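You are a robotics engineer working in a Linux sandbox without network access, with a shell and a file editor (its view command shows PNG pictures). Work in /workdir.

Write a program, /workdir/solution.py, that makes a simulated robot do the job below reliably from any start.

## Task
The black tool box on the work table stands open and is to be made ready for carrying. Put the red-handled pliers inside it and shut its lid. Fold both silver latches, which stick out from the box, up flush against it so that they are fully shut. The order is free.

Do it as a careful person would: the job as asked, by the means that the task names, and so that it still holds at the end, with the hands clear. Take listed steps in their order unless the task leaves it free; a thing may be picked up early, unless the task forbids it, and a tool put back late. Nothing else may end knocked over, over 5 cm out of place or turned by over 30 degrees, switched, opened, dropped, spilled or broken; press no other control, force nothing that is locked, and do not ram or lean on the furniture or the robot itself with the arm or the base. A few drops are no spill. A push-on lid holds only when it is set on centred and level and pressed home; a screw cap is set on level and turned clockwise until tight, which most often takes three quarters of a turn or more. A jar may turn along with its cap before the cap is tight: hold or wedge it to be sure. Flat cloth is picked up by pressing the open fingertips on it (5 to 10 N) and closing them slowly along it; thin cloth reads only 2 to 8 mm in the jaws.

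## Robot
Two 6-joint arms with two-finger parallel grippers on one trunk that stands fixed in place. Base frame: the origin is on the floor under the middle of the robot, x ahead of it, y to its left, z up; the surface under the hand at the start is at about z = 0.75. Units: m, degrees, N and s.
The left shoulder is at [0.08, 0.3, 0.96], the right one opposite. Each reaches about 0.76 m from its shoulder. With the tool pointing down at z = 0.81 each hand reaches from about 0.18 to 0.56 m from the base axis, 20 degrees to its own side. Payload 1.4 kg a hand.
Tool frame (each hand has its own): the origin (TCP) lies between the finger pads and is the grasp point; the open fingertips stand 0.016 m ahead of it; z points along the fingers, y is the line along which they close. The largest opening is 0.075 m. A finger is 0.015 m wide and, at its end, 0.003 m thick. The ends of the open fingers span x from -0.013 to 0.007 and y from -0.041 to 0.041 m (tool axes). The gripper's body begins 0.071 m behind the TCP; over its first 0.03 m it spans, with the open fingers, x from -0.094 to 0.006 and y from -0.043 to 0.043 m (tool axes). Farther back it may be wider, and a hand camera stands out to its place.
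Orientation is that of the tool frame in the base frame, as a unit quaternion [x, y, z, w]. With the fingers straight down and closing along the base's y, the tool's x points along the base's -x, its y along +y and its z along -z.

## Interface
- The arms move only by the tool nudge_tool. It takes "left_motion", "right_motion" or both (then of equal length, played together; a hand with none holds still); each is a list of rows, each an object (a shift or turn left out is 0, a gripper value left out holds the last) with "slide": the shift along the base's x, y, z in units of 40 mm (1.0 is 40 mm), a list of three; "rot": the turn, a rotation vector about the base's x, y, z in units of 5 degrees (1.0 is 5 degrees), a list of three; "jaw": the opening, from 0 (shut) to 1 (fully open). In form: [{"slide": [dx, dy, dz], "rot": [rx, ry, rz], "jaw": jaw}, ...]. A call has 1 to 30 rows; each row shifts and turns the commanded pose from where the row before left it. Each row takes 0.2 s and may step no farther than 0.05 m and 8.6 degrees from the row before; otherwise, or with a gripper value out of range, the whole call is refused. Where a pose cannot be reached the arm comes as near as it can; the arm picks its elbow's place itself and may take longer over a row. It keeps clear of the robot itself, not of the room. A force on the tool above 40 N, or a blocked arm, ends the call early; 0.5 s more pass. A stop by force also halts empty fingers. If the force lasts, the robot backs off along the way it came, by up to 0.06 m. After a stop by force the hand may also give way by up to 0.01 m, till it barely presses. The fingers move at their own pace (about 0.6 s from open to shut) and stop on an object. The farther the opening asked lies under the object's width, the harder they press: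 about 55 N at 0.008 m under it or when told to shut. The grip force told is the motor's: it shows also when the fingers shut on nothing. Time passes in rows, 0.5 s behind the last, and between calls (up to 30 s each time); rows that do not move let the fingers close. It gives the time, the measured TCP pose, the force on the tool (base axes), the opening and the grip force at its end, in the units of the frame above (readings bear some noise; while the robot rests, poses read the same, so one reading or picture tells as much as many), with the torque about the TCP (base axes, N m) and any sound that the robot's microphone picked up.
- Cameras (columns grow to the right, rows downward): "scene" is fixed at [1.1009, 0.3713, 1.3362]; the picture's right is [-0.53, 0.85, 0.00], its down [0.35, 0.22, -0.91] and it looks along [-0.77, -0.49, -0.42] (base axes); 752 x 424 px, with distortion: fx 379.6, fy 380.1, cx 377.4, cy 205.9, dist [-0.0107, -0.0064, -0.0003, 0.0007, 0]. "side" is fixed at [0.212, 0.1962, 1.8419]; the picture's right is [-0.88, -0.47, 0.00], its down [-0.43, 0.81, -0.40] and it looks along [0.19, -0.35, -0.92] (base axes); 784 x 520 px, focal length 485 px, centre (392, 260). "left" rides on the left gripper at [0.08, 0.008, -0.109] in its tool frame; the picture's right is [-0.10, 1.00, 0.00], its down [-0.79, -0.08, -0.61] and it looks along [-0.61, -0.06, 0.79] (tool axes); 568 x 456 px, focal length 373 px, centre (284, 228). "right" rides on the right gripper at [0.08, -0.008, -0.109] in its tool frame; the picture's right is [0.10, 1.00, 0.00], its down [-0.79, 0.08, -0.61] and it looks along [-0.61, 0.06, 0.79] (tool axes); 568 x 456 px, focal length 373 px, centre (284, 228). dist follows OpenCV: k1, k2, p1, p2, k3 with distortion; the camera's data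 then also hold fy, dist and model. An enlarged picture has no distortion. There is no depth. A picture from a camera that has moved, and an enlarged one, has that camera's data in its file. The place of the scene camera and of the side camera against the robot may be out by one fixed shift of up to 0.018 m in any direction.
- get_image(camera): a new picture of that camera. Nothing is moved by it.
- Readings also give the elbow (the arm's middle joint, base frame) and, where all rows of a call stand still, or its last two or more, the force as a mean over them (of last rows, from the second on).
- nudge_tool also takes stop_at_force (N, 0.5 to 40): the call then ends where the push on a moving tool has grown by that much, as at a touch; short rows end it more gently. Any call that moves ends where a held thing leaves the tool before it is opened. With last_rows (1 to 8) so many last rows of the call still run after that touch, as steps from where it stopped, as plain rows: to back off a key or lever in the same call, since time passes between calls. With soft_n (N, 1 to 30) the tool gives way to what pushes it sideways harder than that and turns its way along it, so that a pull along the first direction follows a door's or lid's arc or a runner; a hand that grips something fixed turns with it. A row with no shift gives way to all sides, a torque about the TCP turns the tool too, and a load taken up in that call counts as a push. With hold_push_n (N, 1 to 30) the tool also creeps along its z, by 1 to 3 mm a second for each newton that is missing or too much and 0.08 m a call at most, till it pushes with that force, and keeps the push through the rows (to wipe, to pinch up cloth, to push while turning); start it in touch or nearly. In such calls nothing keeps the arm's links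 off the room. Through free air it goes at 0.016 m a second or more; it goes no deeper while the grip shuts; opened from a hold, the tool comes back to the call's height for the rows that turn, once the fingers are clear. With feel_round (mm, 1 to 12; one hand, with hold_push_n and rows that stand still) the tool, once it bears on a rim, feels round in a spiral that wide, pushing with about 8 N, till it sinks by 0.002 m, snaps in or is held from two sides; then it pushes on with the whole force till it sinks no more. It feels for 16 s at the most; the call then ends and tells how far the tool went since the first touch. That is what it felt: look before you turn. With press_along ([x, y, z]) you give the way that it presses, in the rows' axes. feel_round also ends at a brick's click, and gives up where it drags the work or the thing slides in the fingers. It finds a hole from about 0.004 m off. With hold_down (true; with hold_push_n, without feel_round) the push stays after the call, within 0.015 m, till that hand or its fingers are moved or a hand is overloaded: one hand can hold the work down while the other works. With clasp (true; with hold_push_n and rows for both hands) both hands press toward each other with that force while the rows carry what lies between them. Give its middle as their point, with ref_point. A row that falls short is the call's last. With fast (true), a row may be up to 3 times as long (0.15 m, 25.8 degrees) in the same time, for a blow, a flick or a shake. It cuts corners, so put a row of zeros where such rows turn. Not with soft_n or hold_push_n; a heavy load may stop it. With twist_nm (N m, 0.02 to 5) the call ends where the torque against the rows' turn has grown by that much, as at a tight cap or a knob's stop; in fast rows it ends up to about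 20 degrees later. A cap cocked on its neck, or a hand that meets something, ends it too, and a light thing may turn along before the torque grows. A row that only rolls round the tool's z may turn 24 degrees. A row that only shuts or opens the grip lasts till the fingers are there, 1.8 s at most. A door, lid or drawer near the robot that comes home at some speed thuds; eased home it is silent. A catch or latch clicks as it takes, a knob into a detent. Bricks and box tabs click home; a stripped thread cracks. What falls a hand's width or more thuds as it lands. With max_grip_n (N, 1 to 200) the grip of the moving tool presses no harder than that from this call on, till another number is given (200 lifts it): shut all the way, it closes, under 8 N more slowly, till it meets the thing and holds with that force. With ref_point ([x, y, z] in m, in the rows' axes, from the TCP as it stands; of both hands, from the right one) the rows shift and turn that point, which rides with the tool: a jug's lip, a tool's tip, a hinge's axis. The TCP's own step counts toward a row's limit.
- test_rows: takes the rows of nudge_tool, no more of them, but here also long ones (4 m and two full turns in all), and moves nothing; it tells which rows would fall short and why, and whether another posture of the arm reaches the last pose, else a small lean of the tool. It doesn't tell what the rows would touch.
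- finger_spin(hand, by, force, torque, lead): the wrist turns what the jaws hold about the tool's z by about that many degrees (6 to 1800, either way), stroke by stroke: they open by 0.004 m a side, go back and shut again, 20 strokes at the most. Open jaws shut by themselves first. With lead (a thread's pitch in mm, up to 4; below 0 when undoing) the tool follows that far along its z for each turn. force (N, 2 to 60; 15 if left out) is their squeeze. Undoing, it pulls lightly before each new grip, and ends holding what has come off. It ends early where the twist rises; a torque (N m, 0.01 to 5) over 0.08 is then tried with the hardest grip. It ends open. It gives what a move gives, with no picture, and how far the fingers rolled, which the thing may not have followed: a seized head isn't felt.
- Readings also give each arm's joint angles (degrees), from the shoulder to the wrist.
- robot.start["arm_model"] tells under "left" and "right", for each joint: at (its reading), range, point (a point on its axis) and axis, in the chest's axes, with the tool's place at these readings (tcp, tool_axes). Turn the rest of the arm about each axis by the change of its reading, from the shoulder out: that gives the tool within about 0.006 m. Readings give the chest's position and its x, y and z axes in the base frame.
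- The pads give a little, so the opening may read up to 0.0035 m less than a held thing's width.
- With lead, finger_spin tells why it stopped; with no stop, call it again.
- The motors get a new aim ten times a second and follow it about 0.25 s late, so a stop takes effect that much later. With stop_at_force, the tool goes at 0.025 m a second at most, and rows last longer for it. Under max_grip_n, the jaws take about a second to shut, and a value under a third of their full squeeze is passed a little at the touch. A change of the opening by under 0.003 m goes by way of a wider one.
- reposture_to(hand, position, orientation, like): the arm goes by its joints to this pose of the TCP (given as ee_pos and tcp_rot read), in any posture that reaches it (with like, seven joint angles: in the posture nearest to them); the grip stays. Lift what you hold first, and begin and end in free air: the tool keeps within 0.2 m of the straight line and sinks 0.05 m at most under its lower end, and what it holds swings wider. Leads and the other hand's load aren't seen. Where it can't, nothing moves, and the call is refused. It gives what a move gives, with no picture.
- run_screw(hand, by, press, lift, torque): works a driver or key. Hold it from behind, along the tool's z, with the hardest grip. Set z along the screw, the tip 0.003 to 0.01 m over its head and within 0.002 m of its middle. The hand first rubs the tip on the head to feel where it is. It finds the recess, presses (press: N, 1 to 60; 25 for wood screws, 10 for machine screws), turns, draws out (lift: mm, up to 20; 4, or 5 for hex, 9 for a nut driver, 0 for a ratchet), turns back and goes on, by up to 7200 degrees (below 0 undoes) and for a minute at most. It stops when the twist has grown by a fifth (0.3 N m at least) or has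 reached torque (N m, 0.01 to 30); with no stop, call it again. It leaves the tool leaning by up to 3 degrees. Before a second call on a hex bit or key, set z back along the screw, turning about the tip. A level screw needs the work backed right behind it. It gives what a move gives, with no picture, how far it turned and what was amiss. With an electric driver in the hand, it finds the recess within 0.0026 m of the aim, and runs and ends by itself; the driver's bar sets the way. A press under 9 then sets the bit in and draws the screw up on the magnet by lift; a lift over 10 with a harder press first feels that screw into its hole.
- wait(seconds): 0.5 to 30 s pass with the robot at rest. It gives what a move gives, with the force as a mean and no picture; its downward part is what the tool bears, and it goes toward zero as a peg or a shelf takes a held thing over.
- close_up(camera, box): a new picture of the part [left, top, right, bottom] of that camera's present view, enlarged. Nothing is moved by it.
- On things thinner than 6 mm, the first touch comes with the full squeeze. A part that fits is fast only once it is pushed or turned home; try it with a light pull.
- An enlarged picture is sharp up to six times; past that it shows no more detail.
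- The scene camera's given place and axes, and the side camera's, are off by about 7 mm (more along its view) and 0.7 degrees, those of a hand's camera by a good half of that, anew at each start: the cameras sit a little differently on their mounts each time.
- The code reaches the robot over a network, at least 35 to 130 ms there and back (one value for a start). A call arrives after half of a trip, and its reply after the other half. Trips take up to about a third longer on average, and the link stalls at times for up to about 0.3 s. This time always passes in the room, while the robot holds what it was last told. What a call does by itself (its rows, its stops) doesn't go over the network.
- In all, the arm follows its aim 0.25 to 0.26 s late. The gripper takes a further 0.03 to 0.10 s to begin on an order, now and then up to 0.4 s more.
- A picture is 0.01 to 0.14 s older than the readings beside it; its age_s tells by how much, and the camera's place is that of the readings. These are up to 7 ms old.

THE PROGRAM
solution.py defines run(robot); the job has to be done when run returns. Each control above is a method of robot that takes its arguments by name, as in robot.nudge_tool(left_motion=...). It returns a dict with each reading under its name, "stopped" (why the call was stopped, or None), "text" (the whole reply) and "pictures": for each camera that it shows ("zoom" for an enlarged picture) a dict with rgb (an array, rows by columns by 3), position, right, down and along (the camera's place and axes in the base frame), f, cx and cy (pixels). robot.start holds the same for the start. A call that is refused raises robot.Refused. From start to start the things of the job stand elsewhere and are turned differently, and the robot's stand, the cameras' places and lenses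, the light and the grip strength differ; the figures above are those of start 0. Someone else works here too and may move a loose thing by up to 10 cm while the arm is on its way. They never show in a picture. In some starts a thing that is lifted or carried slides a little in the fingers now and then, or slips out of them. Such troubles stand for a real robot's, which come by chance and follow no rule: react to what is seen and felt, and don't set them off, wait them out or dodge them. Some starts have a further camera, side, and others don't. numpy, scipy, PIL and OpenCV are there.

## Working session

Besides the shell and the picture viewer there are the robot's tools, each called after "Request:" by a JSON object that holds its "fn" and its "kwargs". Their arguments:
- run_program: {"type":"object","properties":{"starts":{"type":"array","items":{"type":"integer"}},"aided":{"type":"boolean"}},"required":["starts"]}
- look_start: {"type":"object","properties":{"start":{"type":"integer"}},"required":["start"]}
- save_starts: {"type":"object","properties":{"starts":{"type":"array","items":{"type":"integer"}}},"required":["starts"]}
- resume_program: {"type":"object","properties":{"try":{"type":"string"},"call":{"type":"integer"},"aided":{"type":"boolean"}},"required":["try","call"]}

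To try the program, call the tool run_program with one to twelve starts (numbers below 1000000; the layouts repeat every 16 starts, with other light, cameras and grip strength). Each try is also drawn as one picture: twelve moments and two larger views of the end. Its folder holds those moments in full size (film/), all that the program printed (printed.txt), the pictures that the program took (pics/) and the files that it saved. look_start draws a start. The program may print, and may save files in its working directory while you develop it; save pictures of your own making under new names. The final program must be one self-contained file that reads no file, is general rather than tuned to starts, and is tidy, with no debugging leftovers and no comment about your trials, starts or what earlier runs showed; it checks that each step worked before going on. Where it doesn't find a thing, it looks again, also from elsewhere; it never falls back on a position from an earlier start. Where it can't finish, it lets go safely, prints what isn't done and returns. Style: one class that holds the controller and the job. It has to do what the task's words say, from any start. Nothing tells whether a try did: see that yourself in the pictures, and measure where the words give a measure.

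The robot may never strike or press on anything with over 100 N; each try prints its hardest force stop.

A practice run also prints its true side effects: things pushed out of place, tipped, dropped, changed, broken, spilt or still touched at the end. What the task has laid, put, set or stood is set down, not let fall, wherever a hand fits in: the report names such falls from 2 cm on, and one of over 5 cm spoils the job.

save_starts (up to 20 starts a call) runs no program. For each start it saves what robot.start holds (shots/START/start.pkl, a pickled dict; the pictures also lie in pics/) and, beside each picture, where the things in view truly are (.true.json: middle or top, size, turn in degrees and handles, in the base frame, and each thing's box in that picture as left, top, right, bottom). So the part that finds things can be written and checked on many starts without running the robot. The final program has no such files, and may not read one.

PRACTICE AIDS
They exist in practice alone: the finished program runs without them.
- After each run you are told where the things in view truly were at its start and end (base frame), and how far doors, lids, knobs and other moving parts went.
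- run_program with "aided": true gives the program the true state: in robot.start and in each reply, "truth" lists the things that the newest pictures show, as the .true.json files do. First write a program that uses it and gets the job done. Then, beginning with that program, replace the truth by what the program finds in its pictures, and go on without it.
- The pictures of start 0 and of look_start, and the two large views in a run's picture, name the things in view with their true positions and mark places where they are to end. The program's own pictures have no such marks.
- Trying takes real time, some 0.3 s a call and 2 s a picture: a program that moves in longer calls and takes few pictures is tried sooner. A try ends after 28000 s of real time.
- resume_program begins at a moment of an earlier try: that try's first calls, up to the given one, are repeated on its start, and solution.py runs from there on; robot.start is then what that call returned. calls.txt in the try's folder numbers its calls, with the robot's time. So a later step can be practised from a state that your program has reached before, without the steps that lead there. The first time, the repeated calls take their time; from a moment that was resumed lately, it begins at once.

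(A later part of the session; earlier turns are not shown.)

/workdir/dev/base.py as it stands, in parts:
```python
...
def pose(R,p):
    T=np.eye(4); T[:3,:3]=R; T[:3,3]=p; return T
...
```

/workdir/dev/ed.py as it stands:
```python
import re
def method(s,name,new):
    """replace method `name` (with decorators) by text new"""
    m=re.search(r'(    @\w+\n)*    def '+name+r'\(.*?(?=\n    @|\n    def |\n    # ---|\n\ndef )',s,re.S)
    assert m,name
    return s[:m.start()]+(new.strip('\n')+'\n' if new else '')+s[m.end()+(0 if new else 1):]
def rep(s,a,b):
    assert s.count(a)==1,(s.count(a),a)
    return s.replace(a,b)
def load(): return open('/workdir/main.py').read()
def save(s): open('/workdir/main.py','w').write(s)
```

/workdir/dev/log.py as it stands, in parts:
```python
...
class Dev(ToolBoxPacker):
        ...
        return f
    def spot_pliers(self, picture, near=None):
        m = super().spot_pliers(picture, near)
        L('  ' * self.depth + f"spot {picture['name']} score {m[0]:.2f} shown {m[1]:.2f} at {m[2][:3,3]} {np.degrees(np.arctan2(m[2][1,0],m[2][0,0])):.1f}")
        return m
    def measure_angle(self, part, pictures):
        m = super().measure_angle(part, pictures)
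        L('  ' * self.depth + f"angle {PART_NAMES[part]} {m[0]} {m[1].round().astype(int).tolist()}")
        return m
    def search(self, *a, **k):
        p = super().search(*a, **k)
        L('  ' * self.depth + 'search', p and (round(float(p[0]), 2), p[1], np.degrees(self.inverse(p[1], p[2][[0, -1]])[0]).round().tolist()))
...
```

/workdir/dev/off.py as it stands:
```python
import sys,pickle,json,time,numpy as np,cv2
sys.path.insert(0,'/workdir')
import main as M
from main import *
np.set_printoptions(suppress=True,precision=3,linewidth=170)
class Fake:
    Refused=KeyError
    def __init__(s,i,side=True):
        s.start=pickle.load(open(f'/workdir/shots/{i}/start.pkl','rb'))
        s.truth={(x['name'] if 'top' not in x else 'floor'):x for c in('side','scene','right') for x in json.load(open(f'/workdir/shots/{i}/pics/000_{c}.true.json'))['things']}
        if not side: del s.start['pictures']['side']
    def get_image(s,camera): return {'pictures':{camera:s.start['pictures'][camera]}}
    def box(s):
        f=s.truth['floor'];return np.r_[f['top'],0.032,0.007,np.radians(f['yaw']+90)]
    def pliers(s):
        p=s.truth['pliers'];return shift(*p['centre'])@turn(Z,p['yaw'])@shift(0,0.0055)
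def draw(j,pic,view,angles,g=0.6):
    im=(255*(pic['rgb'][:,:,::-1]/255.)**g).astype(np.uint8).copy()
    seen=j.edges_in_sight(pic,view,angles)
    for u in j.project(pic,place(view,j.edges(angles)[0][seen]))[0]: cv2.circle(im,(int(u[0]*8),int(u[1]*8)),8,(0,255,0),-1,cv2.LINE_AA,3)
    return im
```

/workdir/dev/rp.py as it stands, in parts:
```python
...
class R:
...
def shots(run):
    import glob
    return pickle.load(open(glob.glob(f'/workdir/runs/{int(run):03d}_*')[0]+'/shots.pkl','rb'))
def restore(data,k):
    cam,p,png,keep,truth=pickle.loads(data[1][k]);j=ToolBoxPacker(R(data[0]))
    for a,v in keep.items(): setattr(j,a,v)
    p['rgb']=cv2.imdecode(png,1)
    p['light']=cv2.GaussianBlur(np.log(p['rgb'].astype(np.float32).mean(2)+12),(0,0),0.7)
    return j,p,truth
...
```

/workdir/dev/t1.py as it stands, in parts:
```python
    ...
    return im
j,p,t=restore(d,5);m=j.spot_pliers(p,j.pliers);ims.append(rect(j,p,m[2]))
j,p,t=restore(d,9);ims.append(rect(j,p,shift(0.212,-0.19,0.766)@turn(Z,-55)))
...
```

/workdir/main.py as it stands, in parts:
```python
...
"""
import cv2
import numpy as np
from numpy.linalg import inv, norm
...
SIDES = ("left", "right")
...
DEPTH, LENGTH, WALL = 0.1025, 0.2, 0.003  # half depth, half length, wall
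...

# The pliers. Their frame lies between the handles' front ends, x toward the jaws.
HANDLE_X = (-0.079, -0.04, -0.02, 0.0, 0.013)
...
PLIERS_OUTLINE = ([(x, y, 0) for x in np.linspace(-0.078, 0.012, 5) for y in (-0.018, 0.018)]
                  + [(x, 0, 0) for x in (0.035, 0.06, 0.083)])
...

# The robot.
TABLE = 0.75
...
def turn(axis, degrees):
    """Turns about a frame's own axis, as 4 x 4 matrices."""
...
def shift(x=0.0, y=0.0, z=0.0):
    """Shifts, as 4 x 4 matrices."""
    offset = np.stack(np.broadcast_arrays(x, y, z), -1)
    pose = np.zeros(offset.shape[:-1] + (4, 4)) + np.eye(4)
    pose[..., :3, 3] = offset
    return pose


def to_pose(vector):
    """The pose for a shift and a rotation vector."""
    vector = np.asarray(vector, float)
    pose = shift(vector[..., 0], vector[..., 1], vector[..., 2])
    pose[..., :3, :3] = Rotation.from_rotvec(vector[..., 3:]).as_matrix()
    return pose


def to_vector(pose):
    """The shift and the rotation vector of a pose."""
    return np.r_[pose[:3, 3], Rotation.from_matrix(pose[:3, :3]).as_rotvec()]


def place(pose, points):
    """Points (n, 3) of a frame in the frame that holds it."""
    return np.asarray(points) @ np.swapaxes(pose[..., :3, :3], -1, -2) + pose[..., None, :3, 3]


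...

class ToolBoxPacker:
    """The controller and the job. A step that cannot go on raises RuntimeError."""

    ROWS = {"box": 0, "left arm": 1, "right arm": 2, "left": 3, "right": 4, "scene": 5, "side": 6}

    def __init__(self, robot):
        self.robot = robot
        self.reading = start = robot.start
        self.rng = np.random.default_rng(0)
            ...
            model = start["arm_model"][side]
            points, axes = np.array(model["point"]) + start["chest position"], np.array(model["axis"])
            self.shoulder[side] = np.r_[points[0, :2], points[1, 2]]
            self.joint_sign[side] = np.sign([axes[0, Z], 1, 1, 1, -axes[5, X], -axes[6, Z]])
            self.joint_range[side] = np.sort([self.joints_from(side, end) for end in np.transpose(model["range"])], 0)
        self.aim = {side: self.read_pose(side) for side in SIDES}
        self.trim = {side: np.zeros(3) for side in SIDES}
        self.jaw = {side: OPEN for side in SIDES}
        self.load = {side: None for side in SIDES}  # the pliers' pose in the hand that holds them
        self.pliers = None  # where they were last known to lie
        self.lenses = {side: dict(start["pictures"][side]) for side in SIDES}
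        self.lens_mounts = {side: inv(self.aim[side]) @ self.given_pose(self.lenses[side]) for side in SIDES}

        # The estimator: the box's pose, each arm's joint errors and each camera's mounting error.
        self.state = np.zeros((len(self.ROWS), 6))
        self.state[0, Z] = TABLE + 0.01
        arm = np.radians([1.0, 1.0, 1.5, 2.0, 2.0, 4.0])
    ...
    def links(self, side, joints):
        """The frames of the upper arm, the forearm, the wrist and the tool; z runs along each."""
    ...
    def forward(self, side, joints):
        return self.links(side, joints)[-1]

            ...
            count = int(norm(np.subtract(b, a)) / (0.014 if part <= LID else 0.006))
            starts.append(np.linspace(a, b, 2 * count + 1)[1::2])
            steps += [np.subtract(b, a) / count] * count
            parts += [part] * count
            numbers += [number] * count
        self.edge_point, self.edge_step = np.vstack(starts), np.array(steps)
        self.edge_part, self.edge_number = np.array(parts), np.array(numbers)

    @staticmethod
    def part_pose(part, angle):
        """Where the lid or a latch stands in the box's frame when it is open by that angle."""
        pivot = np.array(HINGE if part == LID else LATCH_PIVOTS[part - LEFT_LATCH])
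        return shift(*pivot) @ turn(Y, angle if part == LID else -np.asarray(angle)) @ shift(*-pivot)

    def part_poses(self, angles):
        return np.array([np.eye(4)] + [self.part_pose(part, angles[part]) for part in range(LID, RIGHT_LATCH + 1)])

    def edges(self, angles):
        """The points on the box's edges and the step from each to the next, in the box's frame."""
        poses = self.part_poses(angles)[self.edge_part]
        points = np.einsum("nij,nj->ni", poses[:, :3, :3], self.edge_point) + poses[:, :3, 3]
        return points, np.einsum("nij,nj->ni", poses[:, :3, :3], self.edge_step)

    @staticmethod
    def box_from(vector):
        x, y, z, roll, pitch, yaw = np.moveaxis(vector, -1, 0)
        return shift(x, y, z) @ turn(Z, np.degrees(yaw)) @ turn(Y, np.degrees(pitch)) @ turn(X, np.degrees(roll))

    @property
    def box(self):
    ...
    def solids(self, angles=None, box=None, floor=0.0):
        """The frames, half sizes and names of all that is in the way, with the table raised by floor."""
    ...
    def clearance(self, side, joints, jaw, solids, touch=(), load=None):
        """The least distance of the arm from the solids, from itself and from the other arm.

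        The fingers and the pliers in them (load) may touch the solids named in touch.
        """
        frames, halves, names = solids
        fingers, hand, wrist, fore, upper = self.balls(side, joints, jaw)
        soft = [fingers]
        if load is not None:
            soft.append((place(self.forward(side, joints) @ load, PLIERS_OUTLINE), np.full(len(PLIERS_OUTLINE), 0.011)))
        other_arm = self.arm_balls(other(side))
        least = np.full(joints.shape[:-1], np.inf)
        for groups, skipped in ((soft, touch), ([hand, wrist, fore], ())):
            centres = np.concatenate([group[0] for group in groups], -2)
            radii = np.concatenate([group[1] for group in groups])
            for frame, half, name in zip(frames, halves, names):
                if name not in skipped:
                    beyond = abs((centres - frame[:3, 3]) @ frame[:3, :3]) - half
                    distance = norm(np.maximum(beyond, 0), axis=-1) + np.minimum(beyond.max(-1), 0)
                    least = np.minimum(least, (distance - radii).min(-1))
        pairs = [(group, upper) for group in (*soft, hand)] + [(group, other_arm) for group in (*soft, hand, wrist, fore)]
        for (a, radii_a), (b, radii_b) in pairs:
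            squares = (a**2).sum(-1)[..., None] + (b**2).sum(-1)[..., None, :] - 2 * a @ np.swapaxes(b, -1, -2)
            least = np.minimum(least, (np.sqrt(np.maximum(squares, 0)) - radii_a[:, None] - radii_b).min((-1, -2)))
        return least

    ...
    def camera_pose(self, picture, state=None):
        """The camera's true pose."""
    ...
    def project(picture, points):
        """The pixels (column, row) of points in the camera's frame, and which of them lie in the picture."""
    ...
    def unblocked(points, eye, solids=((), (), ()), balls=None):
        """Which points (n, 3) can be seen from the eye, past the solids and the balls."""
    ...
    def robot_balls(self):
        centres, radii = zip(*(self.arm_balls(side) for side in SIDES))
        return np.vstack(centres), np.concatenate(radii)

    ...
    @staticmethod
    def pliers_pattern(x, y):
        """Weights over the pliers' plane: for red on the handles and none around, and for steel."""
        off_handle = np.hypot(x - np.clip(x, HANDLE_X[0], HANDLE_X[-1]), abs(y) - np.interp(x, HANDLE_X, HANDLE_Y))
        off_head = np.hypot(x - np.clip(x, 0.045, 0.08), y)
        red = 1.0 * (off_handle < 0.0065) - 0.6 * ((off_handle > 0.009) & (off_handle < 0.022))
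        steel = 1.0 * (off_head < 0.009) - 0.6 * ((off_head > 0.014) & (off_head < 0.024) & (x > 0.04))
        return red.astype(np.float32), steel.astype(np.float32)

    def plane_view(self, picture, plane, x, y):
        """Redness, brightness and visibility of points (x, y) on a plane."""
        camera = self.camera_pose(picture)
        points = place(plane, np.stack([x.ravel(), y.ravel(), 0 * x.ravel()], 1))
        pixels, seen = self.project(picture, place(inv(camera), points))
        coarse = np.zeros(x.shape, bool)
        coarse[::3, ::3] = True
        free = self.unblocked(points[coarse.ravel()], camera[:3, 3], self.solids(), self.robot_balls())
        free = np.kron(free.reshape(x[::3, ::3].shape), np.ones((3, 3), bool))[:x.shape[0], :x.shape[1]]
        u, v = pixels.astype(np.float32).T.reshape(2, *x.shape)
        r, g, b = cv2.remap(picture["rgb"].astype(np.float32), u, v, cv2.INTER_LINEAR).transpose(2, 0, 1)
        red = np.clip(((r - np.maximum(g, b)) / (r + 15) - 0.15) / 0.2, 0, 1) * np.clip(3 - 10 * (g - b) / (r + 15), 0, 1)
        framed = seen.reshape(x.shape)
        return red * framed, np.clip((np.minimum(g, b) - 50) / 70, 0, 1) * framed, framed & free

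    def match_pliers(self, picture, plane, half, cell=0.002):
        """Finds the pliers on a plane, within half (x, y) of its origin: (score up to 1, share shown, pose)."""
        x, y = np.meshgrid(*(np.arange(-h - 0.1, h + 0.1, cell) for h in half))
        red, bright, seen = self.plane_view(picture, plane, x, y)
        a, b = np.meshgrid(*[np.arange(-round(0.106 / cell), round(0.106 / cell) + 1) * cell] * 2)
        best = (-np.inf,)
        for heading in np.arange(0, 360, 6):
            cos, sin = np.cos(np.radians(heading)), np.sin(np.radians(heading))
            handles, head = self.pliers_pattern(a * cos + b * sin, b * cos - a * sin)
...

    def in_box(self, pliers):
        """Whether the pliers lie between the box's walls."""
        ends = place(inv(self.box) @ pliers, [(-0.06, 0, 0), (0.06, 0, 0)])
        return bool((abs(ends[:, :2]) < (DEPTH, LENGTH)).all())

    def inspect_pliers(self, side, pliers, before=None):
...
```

```bash
cd /workdir/dev; export OMP_NUM_THREADS=1 OPENBLAS_NUM_THREADS=1; cat > t3.py <<'E'
from rp import *
from scipy.optimize import least_squares
np.set_printoptions(suppress=True,precision=2,linewidth=190)
run=int(sys.argv[1]);d=shots(run);j=ToolBoxPacker(R(d[0]));F=pickle.load(open(f'fits{run}.pkl','rb'))
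def torque(side,q):
    # gravity torque on the joints from numeric potential
    def U(q):
        u,f,w,t=j.links(side,q)
        return 9.8*(1.0*place(u,[(0,0,.13)])[0,2]+0.9*place(f,[(-.03,0,.13)])[0,2]+0.5*place(w,[(0,0,.05)])[0,2]+0.75*place(t,[(-.035,0,-.1)])[0,2])
    return -np.array([(U(q+1e-5*e)-U(q))/1e-5 for e in np.eye(6)])
for side in SIDES:
    D=[f for f in F if f[1]==side]
    if len(D)<4: continue
    tau=[torque(side,f[2]) for f in D]
    fl=D[0][6]['floor'];B0=np.r_[fl['top'],0.032,0.0,np.radians(fl['yaw']+90)]
    for mode in('const','grav','grav+sign'):
        def model(p,f,t):
            dq=p[:6].copy()
            if mode!='const': dq+=p[18:24]*t
            if mode=='grav+sign': dq+=p[24:30]*np.tanh(t/0.05)
            q=f[2];C=j.forward(side,q+dq)@inv(j.forward(side,q))@f[3]@to_pose(p[6:12])
            return inv(C)@j.box_from(B0+p[12:18])
        def res(p):
            r=[]
            for f,t in zip(D,tau):
                N=inv(f[5]/6+np.eye(6))+np.diag([.0015]*3+[.003]*3)**2
                r.append(np.linalg.solve(np.linalg.cholesky(N),to_vector(inv(model(p,f,t))@f[4])))
            return np.r_[np.concatenate(r),p[:6]/0.06,p[6:9]/0.003,p[9:12]/0.008,p[12:15]/0.001,p[15:18]/(0.003,0.01,0.005),p[18:24]/0.05,p[24:30]/0.02]
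        s=least_squares(res,np.zeros(30),loss='soft_l1');p=s.x
        tip=[];rot=[]
        for f,t in zip(D,tau):
            P=j.lens_mounts[side];e=to_vector(P@model(p,f,t)@inv(f[4])@inv(P));tip.append(e[:3]*1000);rot.append(np.degrees(e[3:]))
        print(side,mode,len(D),'cost %.0f'%s.cost,'dq',np.degrees(p[:6]),'cam',p[6:9]*1000,np.degrees(p[9:12]),'box',p[12:15]*1000,np.degrees(p[15:18]))
        print('    k',np.degrees(p[18:24]),'b',np.degrees(p[24:30]),' med|tip|',np.median(abs(np.array(tip)),0),'p85',np.percentile(abs(np.array(tip)),85,0),'rot',np.median(abs(np.array(rot)),0))
    print('tau range',np.min(tau,0),np.max(tau,0))
E
time python t3.py 7
```

```text
left const 12 cost 45 dq [ 0.99  0.41 -0.97  1.69  0.53 -6.49] cam [ 1.94 -0.71  0.17] [-0.29 -0.06 -0.26] box [-3.26  0.12 -0.11] [-0.74 -0.02  0.83]
    k [0. 0. 0. 0. 0. 0.] b [0. 0. 0. 0. 0. 0.]  med|tip| [2.67 6.34 3.34] p85 [ 5.5  10.13  8.19] rot [0.41 0.41 0.69]
left grav 12 cost 42 dq [ 1.01 -0.73 -1.36  1.4   0.64 -6.28] cam [2.36 0.8  0.1 ] [-0.08  0.04 -0.16] box [-5.06  0.14 -0.12] [-0.46  0.01  0.69]
    k [-0.    0.1   0.29  0.22 -0.18  0.46] b [0. 0. 0. 0. 0. 0.]  med|tip| [2.85 6.63 3.57] p85 [ 5.62 10.27  7.95] rot [0.45 0.42 0.61]
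left grav+sign 12 cost 41 dq [ 1.05 -0.53 -1.35  1.37  0.62 -6.19] cam [ 2.12  1.02 -0.17] [-0.12  0.04 -0.16] box [-5.28  0.14 -0.14] [-0.46  0.04  0.64]
    k [-0.    0.1   0.3  -0.21 -0.88  0.09] b [-0.   -0.06 -0.14  0.16  0.11  0.34]  med|tip| [2.99 6.44 3.62] p85 [5.77 9.93 7.94] rot [0.48 0.43 0.57]
tau range [-0.    1.54  4.17 -0.06 -0.16 -0.02] [-0.    7.89  4.63  0.39  0.18  0.02]
right const 35 cost 74 dq [ 0.09  0.63 -0.81 -0.93  0.93  3.13] cam [ 2.94  2.57 -2.93] [0.45 0.33 0.13] box [ 2.82  1.11 -1.67] [-0.52  1.04 -0.12]
    k [0. 0. 0. 0. 0. 0.] b [0. 0. 0. 0. 0. 0.]  med|tip| [1.3  1.3  1.09] p85 [3.24 2.57 4.32] rot [0.15 0.15 0.14]
right grav 35 cost 61 dq [ 0.18 -0.5  -1.32 -1.62  1.03  3.12] cam [ 2.71  4.27 -4.93] [0.36 0.37 0.14] box [ 0.77  0.51 -0.37] [-0.37  0.88 -0.06]
    k [ 0.    0.06  0.45 -0.53 -0.7   0.89] b [0. 0. 0. 0. 0. 0.]  med|tip| [1.18 0.99 1.1 ] p85 [3.33 2.54 4.73] rot [0.2  0.14 0.13]
right grav+sign 35 cost 61 dq [ 0.18 -0.38 -1.41 -1.49  1.03  3.08] cam [ 2.76  4.2  -4.84] [0.37 0.37 0.14] box [ 0.83  0.51 -0.34] [-0.39  0.87 -0.04]
    k [ 0.    0.06  0.47 -0.38 -0.74  0.04] b [-0.   -0.04 -0.15 -0.08  0.02  0.08]  med|tip| [1.2  0.96 1.09] p85 [3.37 2.35 4.67] rot [0.19 0.13 0.13]
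tau range [-0.    1.87  4.06 -0.16 -0.28 -0.03] [-0.    9.13  4.73  0.58  0.29  0.04]
real	0m18.182s
user	0m18.038s
sys	0m0.095s
```

```bash
cd /workdir/dev; export OMP_NUM_THREADS=1 OPENBLAS_NUM_THREADS=1; python - <<'E'
from ed import *
s=load()
a=s.index("# The pliers. Their frame");b=s.index("# The robot.")
s=s[:a]+'''# The pliers. Their frame lies in the pivot, x toward the jaws; the lines (x, y) are those of the left half.
HANDLE = ((-0.125, 0.0205), (-0.105, 0.021), (-0.087, 0.021), (-0.067, 0.019), (-0.047, 0.0168), (-0.036, 0.015))
STEEL = ((-0.026, 0.0125), (-0.01, 0.007), (0.0, 0.0), (0.016, -0.006), (0.036, -0.004))
PLIERS_BALANCE = -0.04
PLIERS_MIDDLE = 0.009  # above what they lie on
HELD = 0.046  # the jaws' opening across both handles
PITCHES = (-30, -15, 0, 15, 30)  # of the tool along the pliers

'''+s[b:]
s=rep(s,"import cv2\n","from typing import NamedTuple\n\nimport cv2\n")
s=rep(s,'''class ToolBoxPacker:''','''class Pliers(NamedTuple):
    """Where the pliers are and how far they are spread; how well they matched, and how much of them showed."""

    pose: np.ndarray
    spread: float = 0.0
    score: float = 1.0
    shown: float = 1.0

    def points(self, half=HANDLE + STEEL):
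        """Points (x, y) of the left half and their twins on the right, in the frame that holds the pliers."""
        left = np.c_[half, np.zeros(len(half))] @ turn(Z, self.spread / 2)[:3, :3]
        return place(self.pose, np.vstack([left, left * (1, -1, 1)]))

    @property
    def middle(self):
        return place(self.pose, [(PLIERS_BALANCE, 0, 0)])[0]


class ToolBoxPacker:''')
s=rep(s,"            soft.append((place(self.forward(side, joints) @ load, PLIERS_OUTLINE), np.full(len(PLIERS_OUTLINE), 0.011)))\n",
"            points = load.points()\n            soft.append((place(self.forward(side, joints), points), np.full(len(points), 0.009)))\n")
s=rep(s,"# the pliers' pose in the hand that holds them","# the pliers, in the frame of the tool that holds them")
s=method(s,'pliers_pattern','''
    @staticmethod
    def half_pattern(x, y):
        """Weights over the plane of the pliers' left half: for red on its handle, for steel, and for neither around."""
        def beside(line):
            along, across = np.transpose(line)
            offset = y - np.interp(x, along, across)
            return np.hypot(x - np.clip(x, along[0], along[-1]), offset), offset * x < 0

        off_handle, (off_steel, outside) = beside(HANDLE)[0], beside(STEEL)
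        red = 1.0 * (off_handle < 0.006) - 0.55 * ((off_handle > 0.009) & (off_handle < 0.019))
        steel = 0.6 * (off_steel < 0.004) - 0.55 * ((off_steel > 0.008) & (off_steel < 0.016) & outside & (abs(x) > 0.014))
        return np.float32(red), np.float32(steel)
''')
s=method(s,'plane_view','''
    def plane_view(self, picture, plane, x, y):
        """Redness, brightness and visibility of points (x, y) on a plane."""
        camera = self.camera_pose(picture)
        points = place(plane, np.stack([x.ravel(), y.ravel(), 0 * x.ravel()], 1)).reshape(*x.shape, 3)
        pixels, framed = self.project(picture, place(inv(camera), points))
        coarse = points[::3, ::3]
        free = self.unblocked(coarse.reshape(-1, 3), camera[:3, 3], self.solids(), self.robot_balls())
        free = np.kron(free.reshape(coarse.shape[:2]), np.ones((3, 3), bool))[:x.shape[0], :x.shape[1]]
        r, g, b = cv2.remap(np.float32(picture["rgb"]), np.float32(pixels), None, cv2.INTER_LINEAR).transpose(2, 0, 1)
        red = np.clip(((r - np.maximum(g, b)) / (r + 15) - 0.15) / 0.2, 0, 1) * np.clip(3 - 10 * (g - b) / (r + 15), 0, 1)
        return np.float32([red, np.clip((np.minimum(g, b) - 60) / 70, 0, 1), free]) * framed
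''')
s=method(s,'match_pliers','''
    def match_pliers(self, picture, plane, half):
        """The best matches for the pliers on a plane, within half (x, y) of its origin."""
        cell = 0.003 if max(half) > 0.2 else 0.002
        x, y = np.meshgrid(*(np.arange(-h - 0.14, h + 0.14, cell) for h in half))
        maps = self.plane_view(picture, plane, x, y)
        a, b = np.meshgrid(*[np.arange(-round(0.146 / cell), round(0.146 / cell) + 1) * cell] * 2)
        left, right = np.zeros((2, 60) + x.shape, np.float32)
        for step, heading in enumerate(np.radians(np.arange(0, 360, 6))):
            along, across = a * np.cos(heading) + b * np.sin(heading), b * np.cos(heading) - a * np.sin(heading)
            for responses, sign in ((left, 1), (right, -1)):
                for image, weights in zip(maps, self.half_pattern(along, sign * across)):
                    responses[step] += cv2.filter2D(image, -1, weights, borderType=cv2.BORDER_CONSTANT)
        best = np.max([(np.roll(left, spread, 0) + right).max(0) for spread in range(7)], 0)
        matches = []
        for _ in range(3):
            i = np.unravel_index(np.argmax(best), best.shape)
            best[np.hypot(x - x[i], y - y[i]) < 0.05] = -np.inf
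            totals = [np.roll(left[:, i[0], i[1]], spread) + right[:, i[0], i[1]] for spread in range(7)]
            spread, step = np.unravel_index(np.argmax(totals), (7, 60))
            match = self.refine_match(maps, (x[0, 0], y[0, 0]), cell, (1000 * x[i], 1000 * y[i], 6 * step - 3 * spread, 6 * spread))
            matches.append(match._replace(pose=plane @ match.pose))
        return matches

    def refine_match(self, maps, corner, cell, guess):
        """Refines a guess (x and y in mm, heading, spread) on the maps of a plane, and scores it; 1 is a full match."""
        x, y = np.meshgrid(np.arange(-0.146, 0.054, 0.0015), np.arange(-0.03, 0.042, 0.0015))
        weights = np.array(self.half_pattern(x, y))
        used = weights.any(0)
        half, weights = np.c_[x[used], y[used]], np.tile(weights[:, used], 2)
        soft = [cv2.GaussianBlur(image, (0, 0), 0.0016 / cell) for image in maps[:2]]

        def pliers(values):
            return Pliers(shift(values[0] / 1000, values[1] / 1000) @ turn(Z, values[2]), np.clip(values[3], 0, 40))

        def sample(images, values):
            cells = (pliers(values).points(half)[:, :2] - corner) / cell
            return np.array([map_coordinates(image, cells.T[::-1], order=1) for image in images])

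        best = minimize(lambda values: -(sample(soft, values) * weights).sum(), guess, method="Nelder-Mead",
                        options={"initial_simplex": guess + 3 * np.eye(5, 4), "xatol": 0.2, "fatol": 1}).x
        red, bright, free = sample(maps, best)
        shown, whole = (np.maximum(red, free) * np.maximum(weights, 0)).sum(), np.maximum(weights, 0).sum()
        score = (red @ weights[0] + bright @ weights[1]) / max(shown, 0.4 * whole)
        return pliers(best)._replace(score=score, shown=shown / whole)
''')
s=method(s,'spot_pliers','''
    def spot_pliers(self, picture, near=None):
        """The best match for the pliers on the table or in the box, anywhere or near where they were."""
        middle, half = ((0.42, 0.0), (0.3, 0.55)) if near is None else (near.middle[:2], (0.11, 0.11))
        matches = self.match_pliers(picture, shift(*middle, self.table + PLIERS_MIDDLE), half)
        if near is None or any(map(self.in_box, [near, *matches])):
            inside = self.match_pliers(picture, self.box @ shift(z=PLIERS_MIDDLE), (0.01, 0.1))
            matches = [match for match in matches if not self.in_box(match)] + inside
        return max(matches, key=lambda match: match.score * np.sqrt(match.shown))
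''')
s=method(s,'in_box','''
    def in_box(self, pliers):
        """Whether the pliers lie between the box's walls."""
        return bool((abs(place(inv(self.box), pliers.points())[:, :2]) < (DEPTH + 0.01, LENGTH + 0.01)).all())
''')
save(s)
E
cat > t4.py <<'E'
from rp import *
np.set_printoptions(suppress=True,precision=3,linewidth=170)
d=shots(sys.argv[1]);ims=[]
for k in range(int(sys.argv[2]),int(sys.argv[3])):
    j,p,t=restore(d,k)
    if not j.box_found: continue
    j.load={s:None for s in SIDES};t0=time.time();m=j.spot_pliers(p)
    print(k,p['name'],f"score {m.score:.2f} shown {m.shown:.2f} at {m.pose[:2,3]} {np.degrees(np.arctan2(m.pose[1,0],m.pose[0,0])):.0f} spread {m.spread:.0f} t {time.time()-t0:.1f}",flush=True)
E
python t4.py 7 2 35 > /tmp/a.txt & python t4.py 7 35 68 > /tmp/b.txt; wait; cat /tmp/a.txt /tmp/b.txt
```

```text
2 side score 0.89 shown 1.00 at [ 0.231 -0.178] -114 spread 0 t 1.9
3 right score 0.83 shown 1.00 at [ 0.233 -0.18 ] -111 spread 1 t 2.0
4 right score 0.49 shown 0.46 at [0.805 0.007] 37 spread 0 t 1.9
5 right score 0.93 shown 1.00 at [ 0.245 -0.186] -113 spread 0 t 1.9
6 right score 0.94 shown 0.84 at [ 0.245 -0.201] -79 spread 25 t 1.8
7 side score 0.85 shown 0.89 at [ 0.229 -0.221] -66 spread 25 t 1.8
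8 scene score 0.53 shown 0.65 at [0.757 0.105] -150 spread 1 t 1.9
9 right score 0.91 shown 0.80 at [ 0.228 -0.223] -65 spread 25 t 1.9
10 side score 0.85 shown 0.88 at [ 0.23  -0.222] -66 spread 25 t 1.9
11 scene score 0.53 shown 0.65 at [0.757 0.104] -150 spread 1 t 1.9
12 right score 0.85 shown 0.61 at [ 0.226 -0.226] -66 spread 20 t 1.9
13 left score 0.44 shown 0.31 at [0.85  0.116] -55 spread 40 t 1.9
14 right score 0.51 shown 0.25 at [ 0.219 -0.229] -64 spread 30 t 1.9
15 left score 0.96 shown 0.35 at [ 0.168 -0.169] -87 spread 0 t 1.9
16 right score 0.91 shown 0.83 at [ 0.228 -0.223] -64 spread 26 t 1.9
17 left score 0.22 shown 0.64 at [0.102 0.473] -142 spread 20 t 1.9
18 right score 0.68 shown 0.17 at [ 0.172 -0.072] 109 spread 26 t 1.9
19 right score 0.29 shown 0.53 at [0.582 0.473] 139 spread 25 t 1.8
20 right score 0.33 shown 0.69 at [ 0.208 -0.01 ] 129 spread 31 t 1.9
21 right score 0.88 shown 0.80 at [ 0.226 -0.223] -65 spread 25 t 1.8
22 right score 0.88 shown 0.80 at [ 0.223 -0.229] -64 spread 25 t 1.9
23 right score 0.89 shown 0.75 at [ 0.224 -0.228] -64 spread 25 t 2.0
24 left score 0.46 shown 0.05 at [ 0.428 -0.025] 125 spread 40 t 1.9
25 left score 0.40 shown 0.46 at [0.586 0.397] 20 spread 0 t 1.9
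26 right score 0.87 shown 0.46 at [ 0.219 -0.228] -64 spread 28 t 2.0
27 right score 0.94 shown 0.81 at [ 0.228 -0.219] -64 spread 26 t 1.9
28 left score 0.39 shown 0.51 at [ 0.209 -0.174] -83 spread 0 t 1.9
29 right score 0.40 shown 0.34 at [ 0.574 -0.182] -158 spread 0 t 1.9
30 right score 0.34 shown 0.35 at [ 0.186 -0.675] -14 spread 0 t 1.8
31 left score 0.67 shown 1.00 at [ 0.194 -0.208] -78 spread 18 t 1.9
32 left score 0.30 shown 0.44 at [0.795 0.616] -34 spread 0 t 1.8
33 left score 0.43 shown 0.39 at [0.419 0.03 ] -41 spread 40 t 1.9
34 side score 0.85 shown 0.88 at [ 0.23  -0.222] -66 spread 26 t 1.8
35 scene score 0.54 shown 0.65 at [0.756 0.103] -150 spread 1 t 1.9
36 side score 0.85 shown 0.88 at [ 0.23  -0.222] -66 spread 26 t 1.8
37 scene score 0.52 shown 0.65 at [0.757 0.103] -149 spread 1 t 1.8
38 right score 0.86 shown 0.80 at [ 0.221 -0.224] -64 spread 25 t 1.8
39 right score 0.91 shown 0.82 at [ 0.231 -0.22 ] -66 spread 24 t 1.8
40 right score 0.92 shown 0.81 at [ 0.228 -0.226] -65 spread 26 t 1.8
41 left score 0.39 shown 0.51 at [ 0.409 -0.004] -52 spread 40 t 1.8
42 right score 0.76 shown 0.19 at [0.832 0.104] 34 spread 0 t 1.8
43 left score 0.44 shown 0.02 at [0.685 0.536] -3 spread 32 t 1.8
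44 right score 0.37 shown 0.40 at [ 0.177 -0.569] 76 spread 0 t 1.8
45 left score 0.90 shown 0.71 at [ 0.207 -0.242] -74 spread 21 t 1.9
46 left score 0.20 shown 0.65 at [0.016 0.48 ] -158 spread 12 t 1.8
47 right score 0.55 shown 0.42 at [ 0.79  -0.011] 34 spread 0 t 1.8
48 right score 0.33 shown 0.45 at [0.146 0.223] 126 spread 40 t 1.9
49 right score 0.85 shown 0.38 at [ 0.217 -0.227] -65 spread 24 t 1.8
50 right score 0.91 shown 0.81 at [ 0.227 -0.226] -64 spread 25 t 1.8
51 right score 0.96 shown 0.59 at [ 0.229 -0.228] -63 spread 27 t 1.8
52 right score 0.94 shown 0.84 at [ 0.226 -0.224] -65 spread 25 t 1.8
53 left score 0.35 shown 0.38 at [0.685 0.227] 25 spread 0 t 1.8
54 right score 0.45 shown 0.27 at [ 0.544 -0.193] -154 spread 4 t 1.8
55 right score 0.84 shown 0.38 at [ 0.223 -0.23 ] -64 spread 27 t 1.8
56 left score 0.88 shown 0.58 at [ 0.181 -0.158] -66 spread 36 t 1.9
57 right score 0.91 shown 0.82 at [ 0.226 -0.224] -64 spread 26 t 1.9
58 left score 0.18 shown 0.75 at [0.132 0.469] -130 spread 7 t 1.9
59 right score 0.54 shown 0.28 at [ 0.578 -0.201] 171 spread 0 t 1.9
60 right score 0.49 shown 0.17 at [0.156 0.338] 99 spread 34 t 1.9
61 right score 0.67 shown 0.28 at [ 0.219 -0.229] -64 spread 21 t 1.9
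62 right score 0.24 shown 0.62 at [ 0.178 -0.588] 158 spread 28 t 1.8
63 side score 0.85 shown 0.89 at [ 0.23  -0.222] -66 spread 25 t 1.9
64 scene score 0.53 shown 0.65 at [0.755 0.103] -150 spread 1 t 1.8
65 side score 0.85 shown 0.89 at [ 0.23  -0.222] -66 spread 25 t 1.8
66 scene score 0.54 shown 0.64 at [0.755 0.102] -150 spread 1 t 1.8
67 right score 0.84 shown 0.42 at [ 0.222 -0.228] -65 spread 25 t 1.9
```

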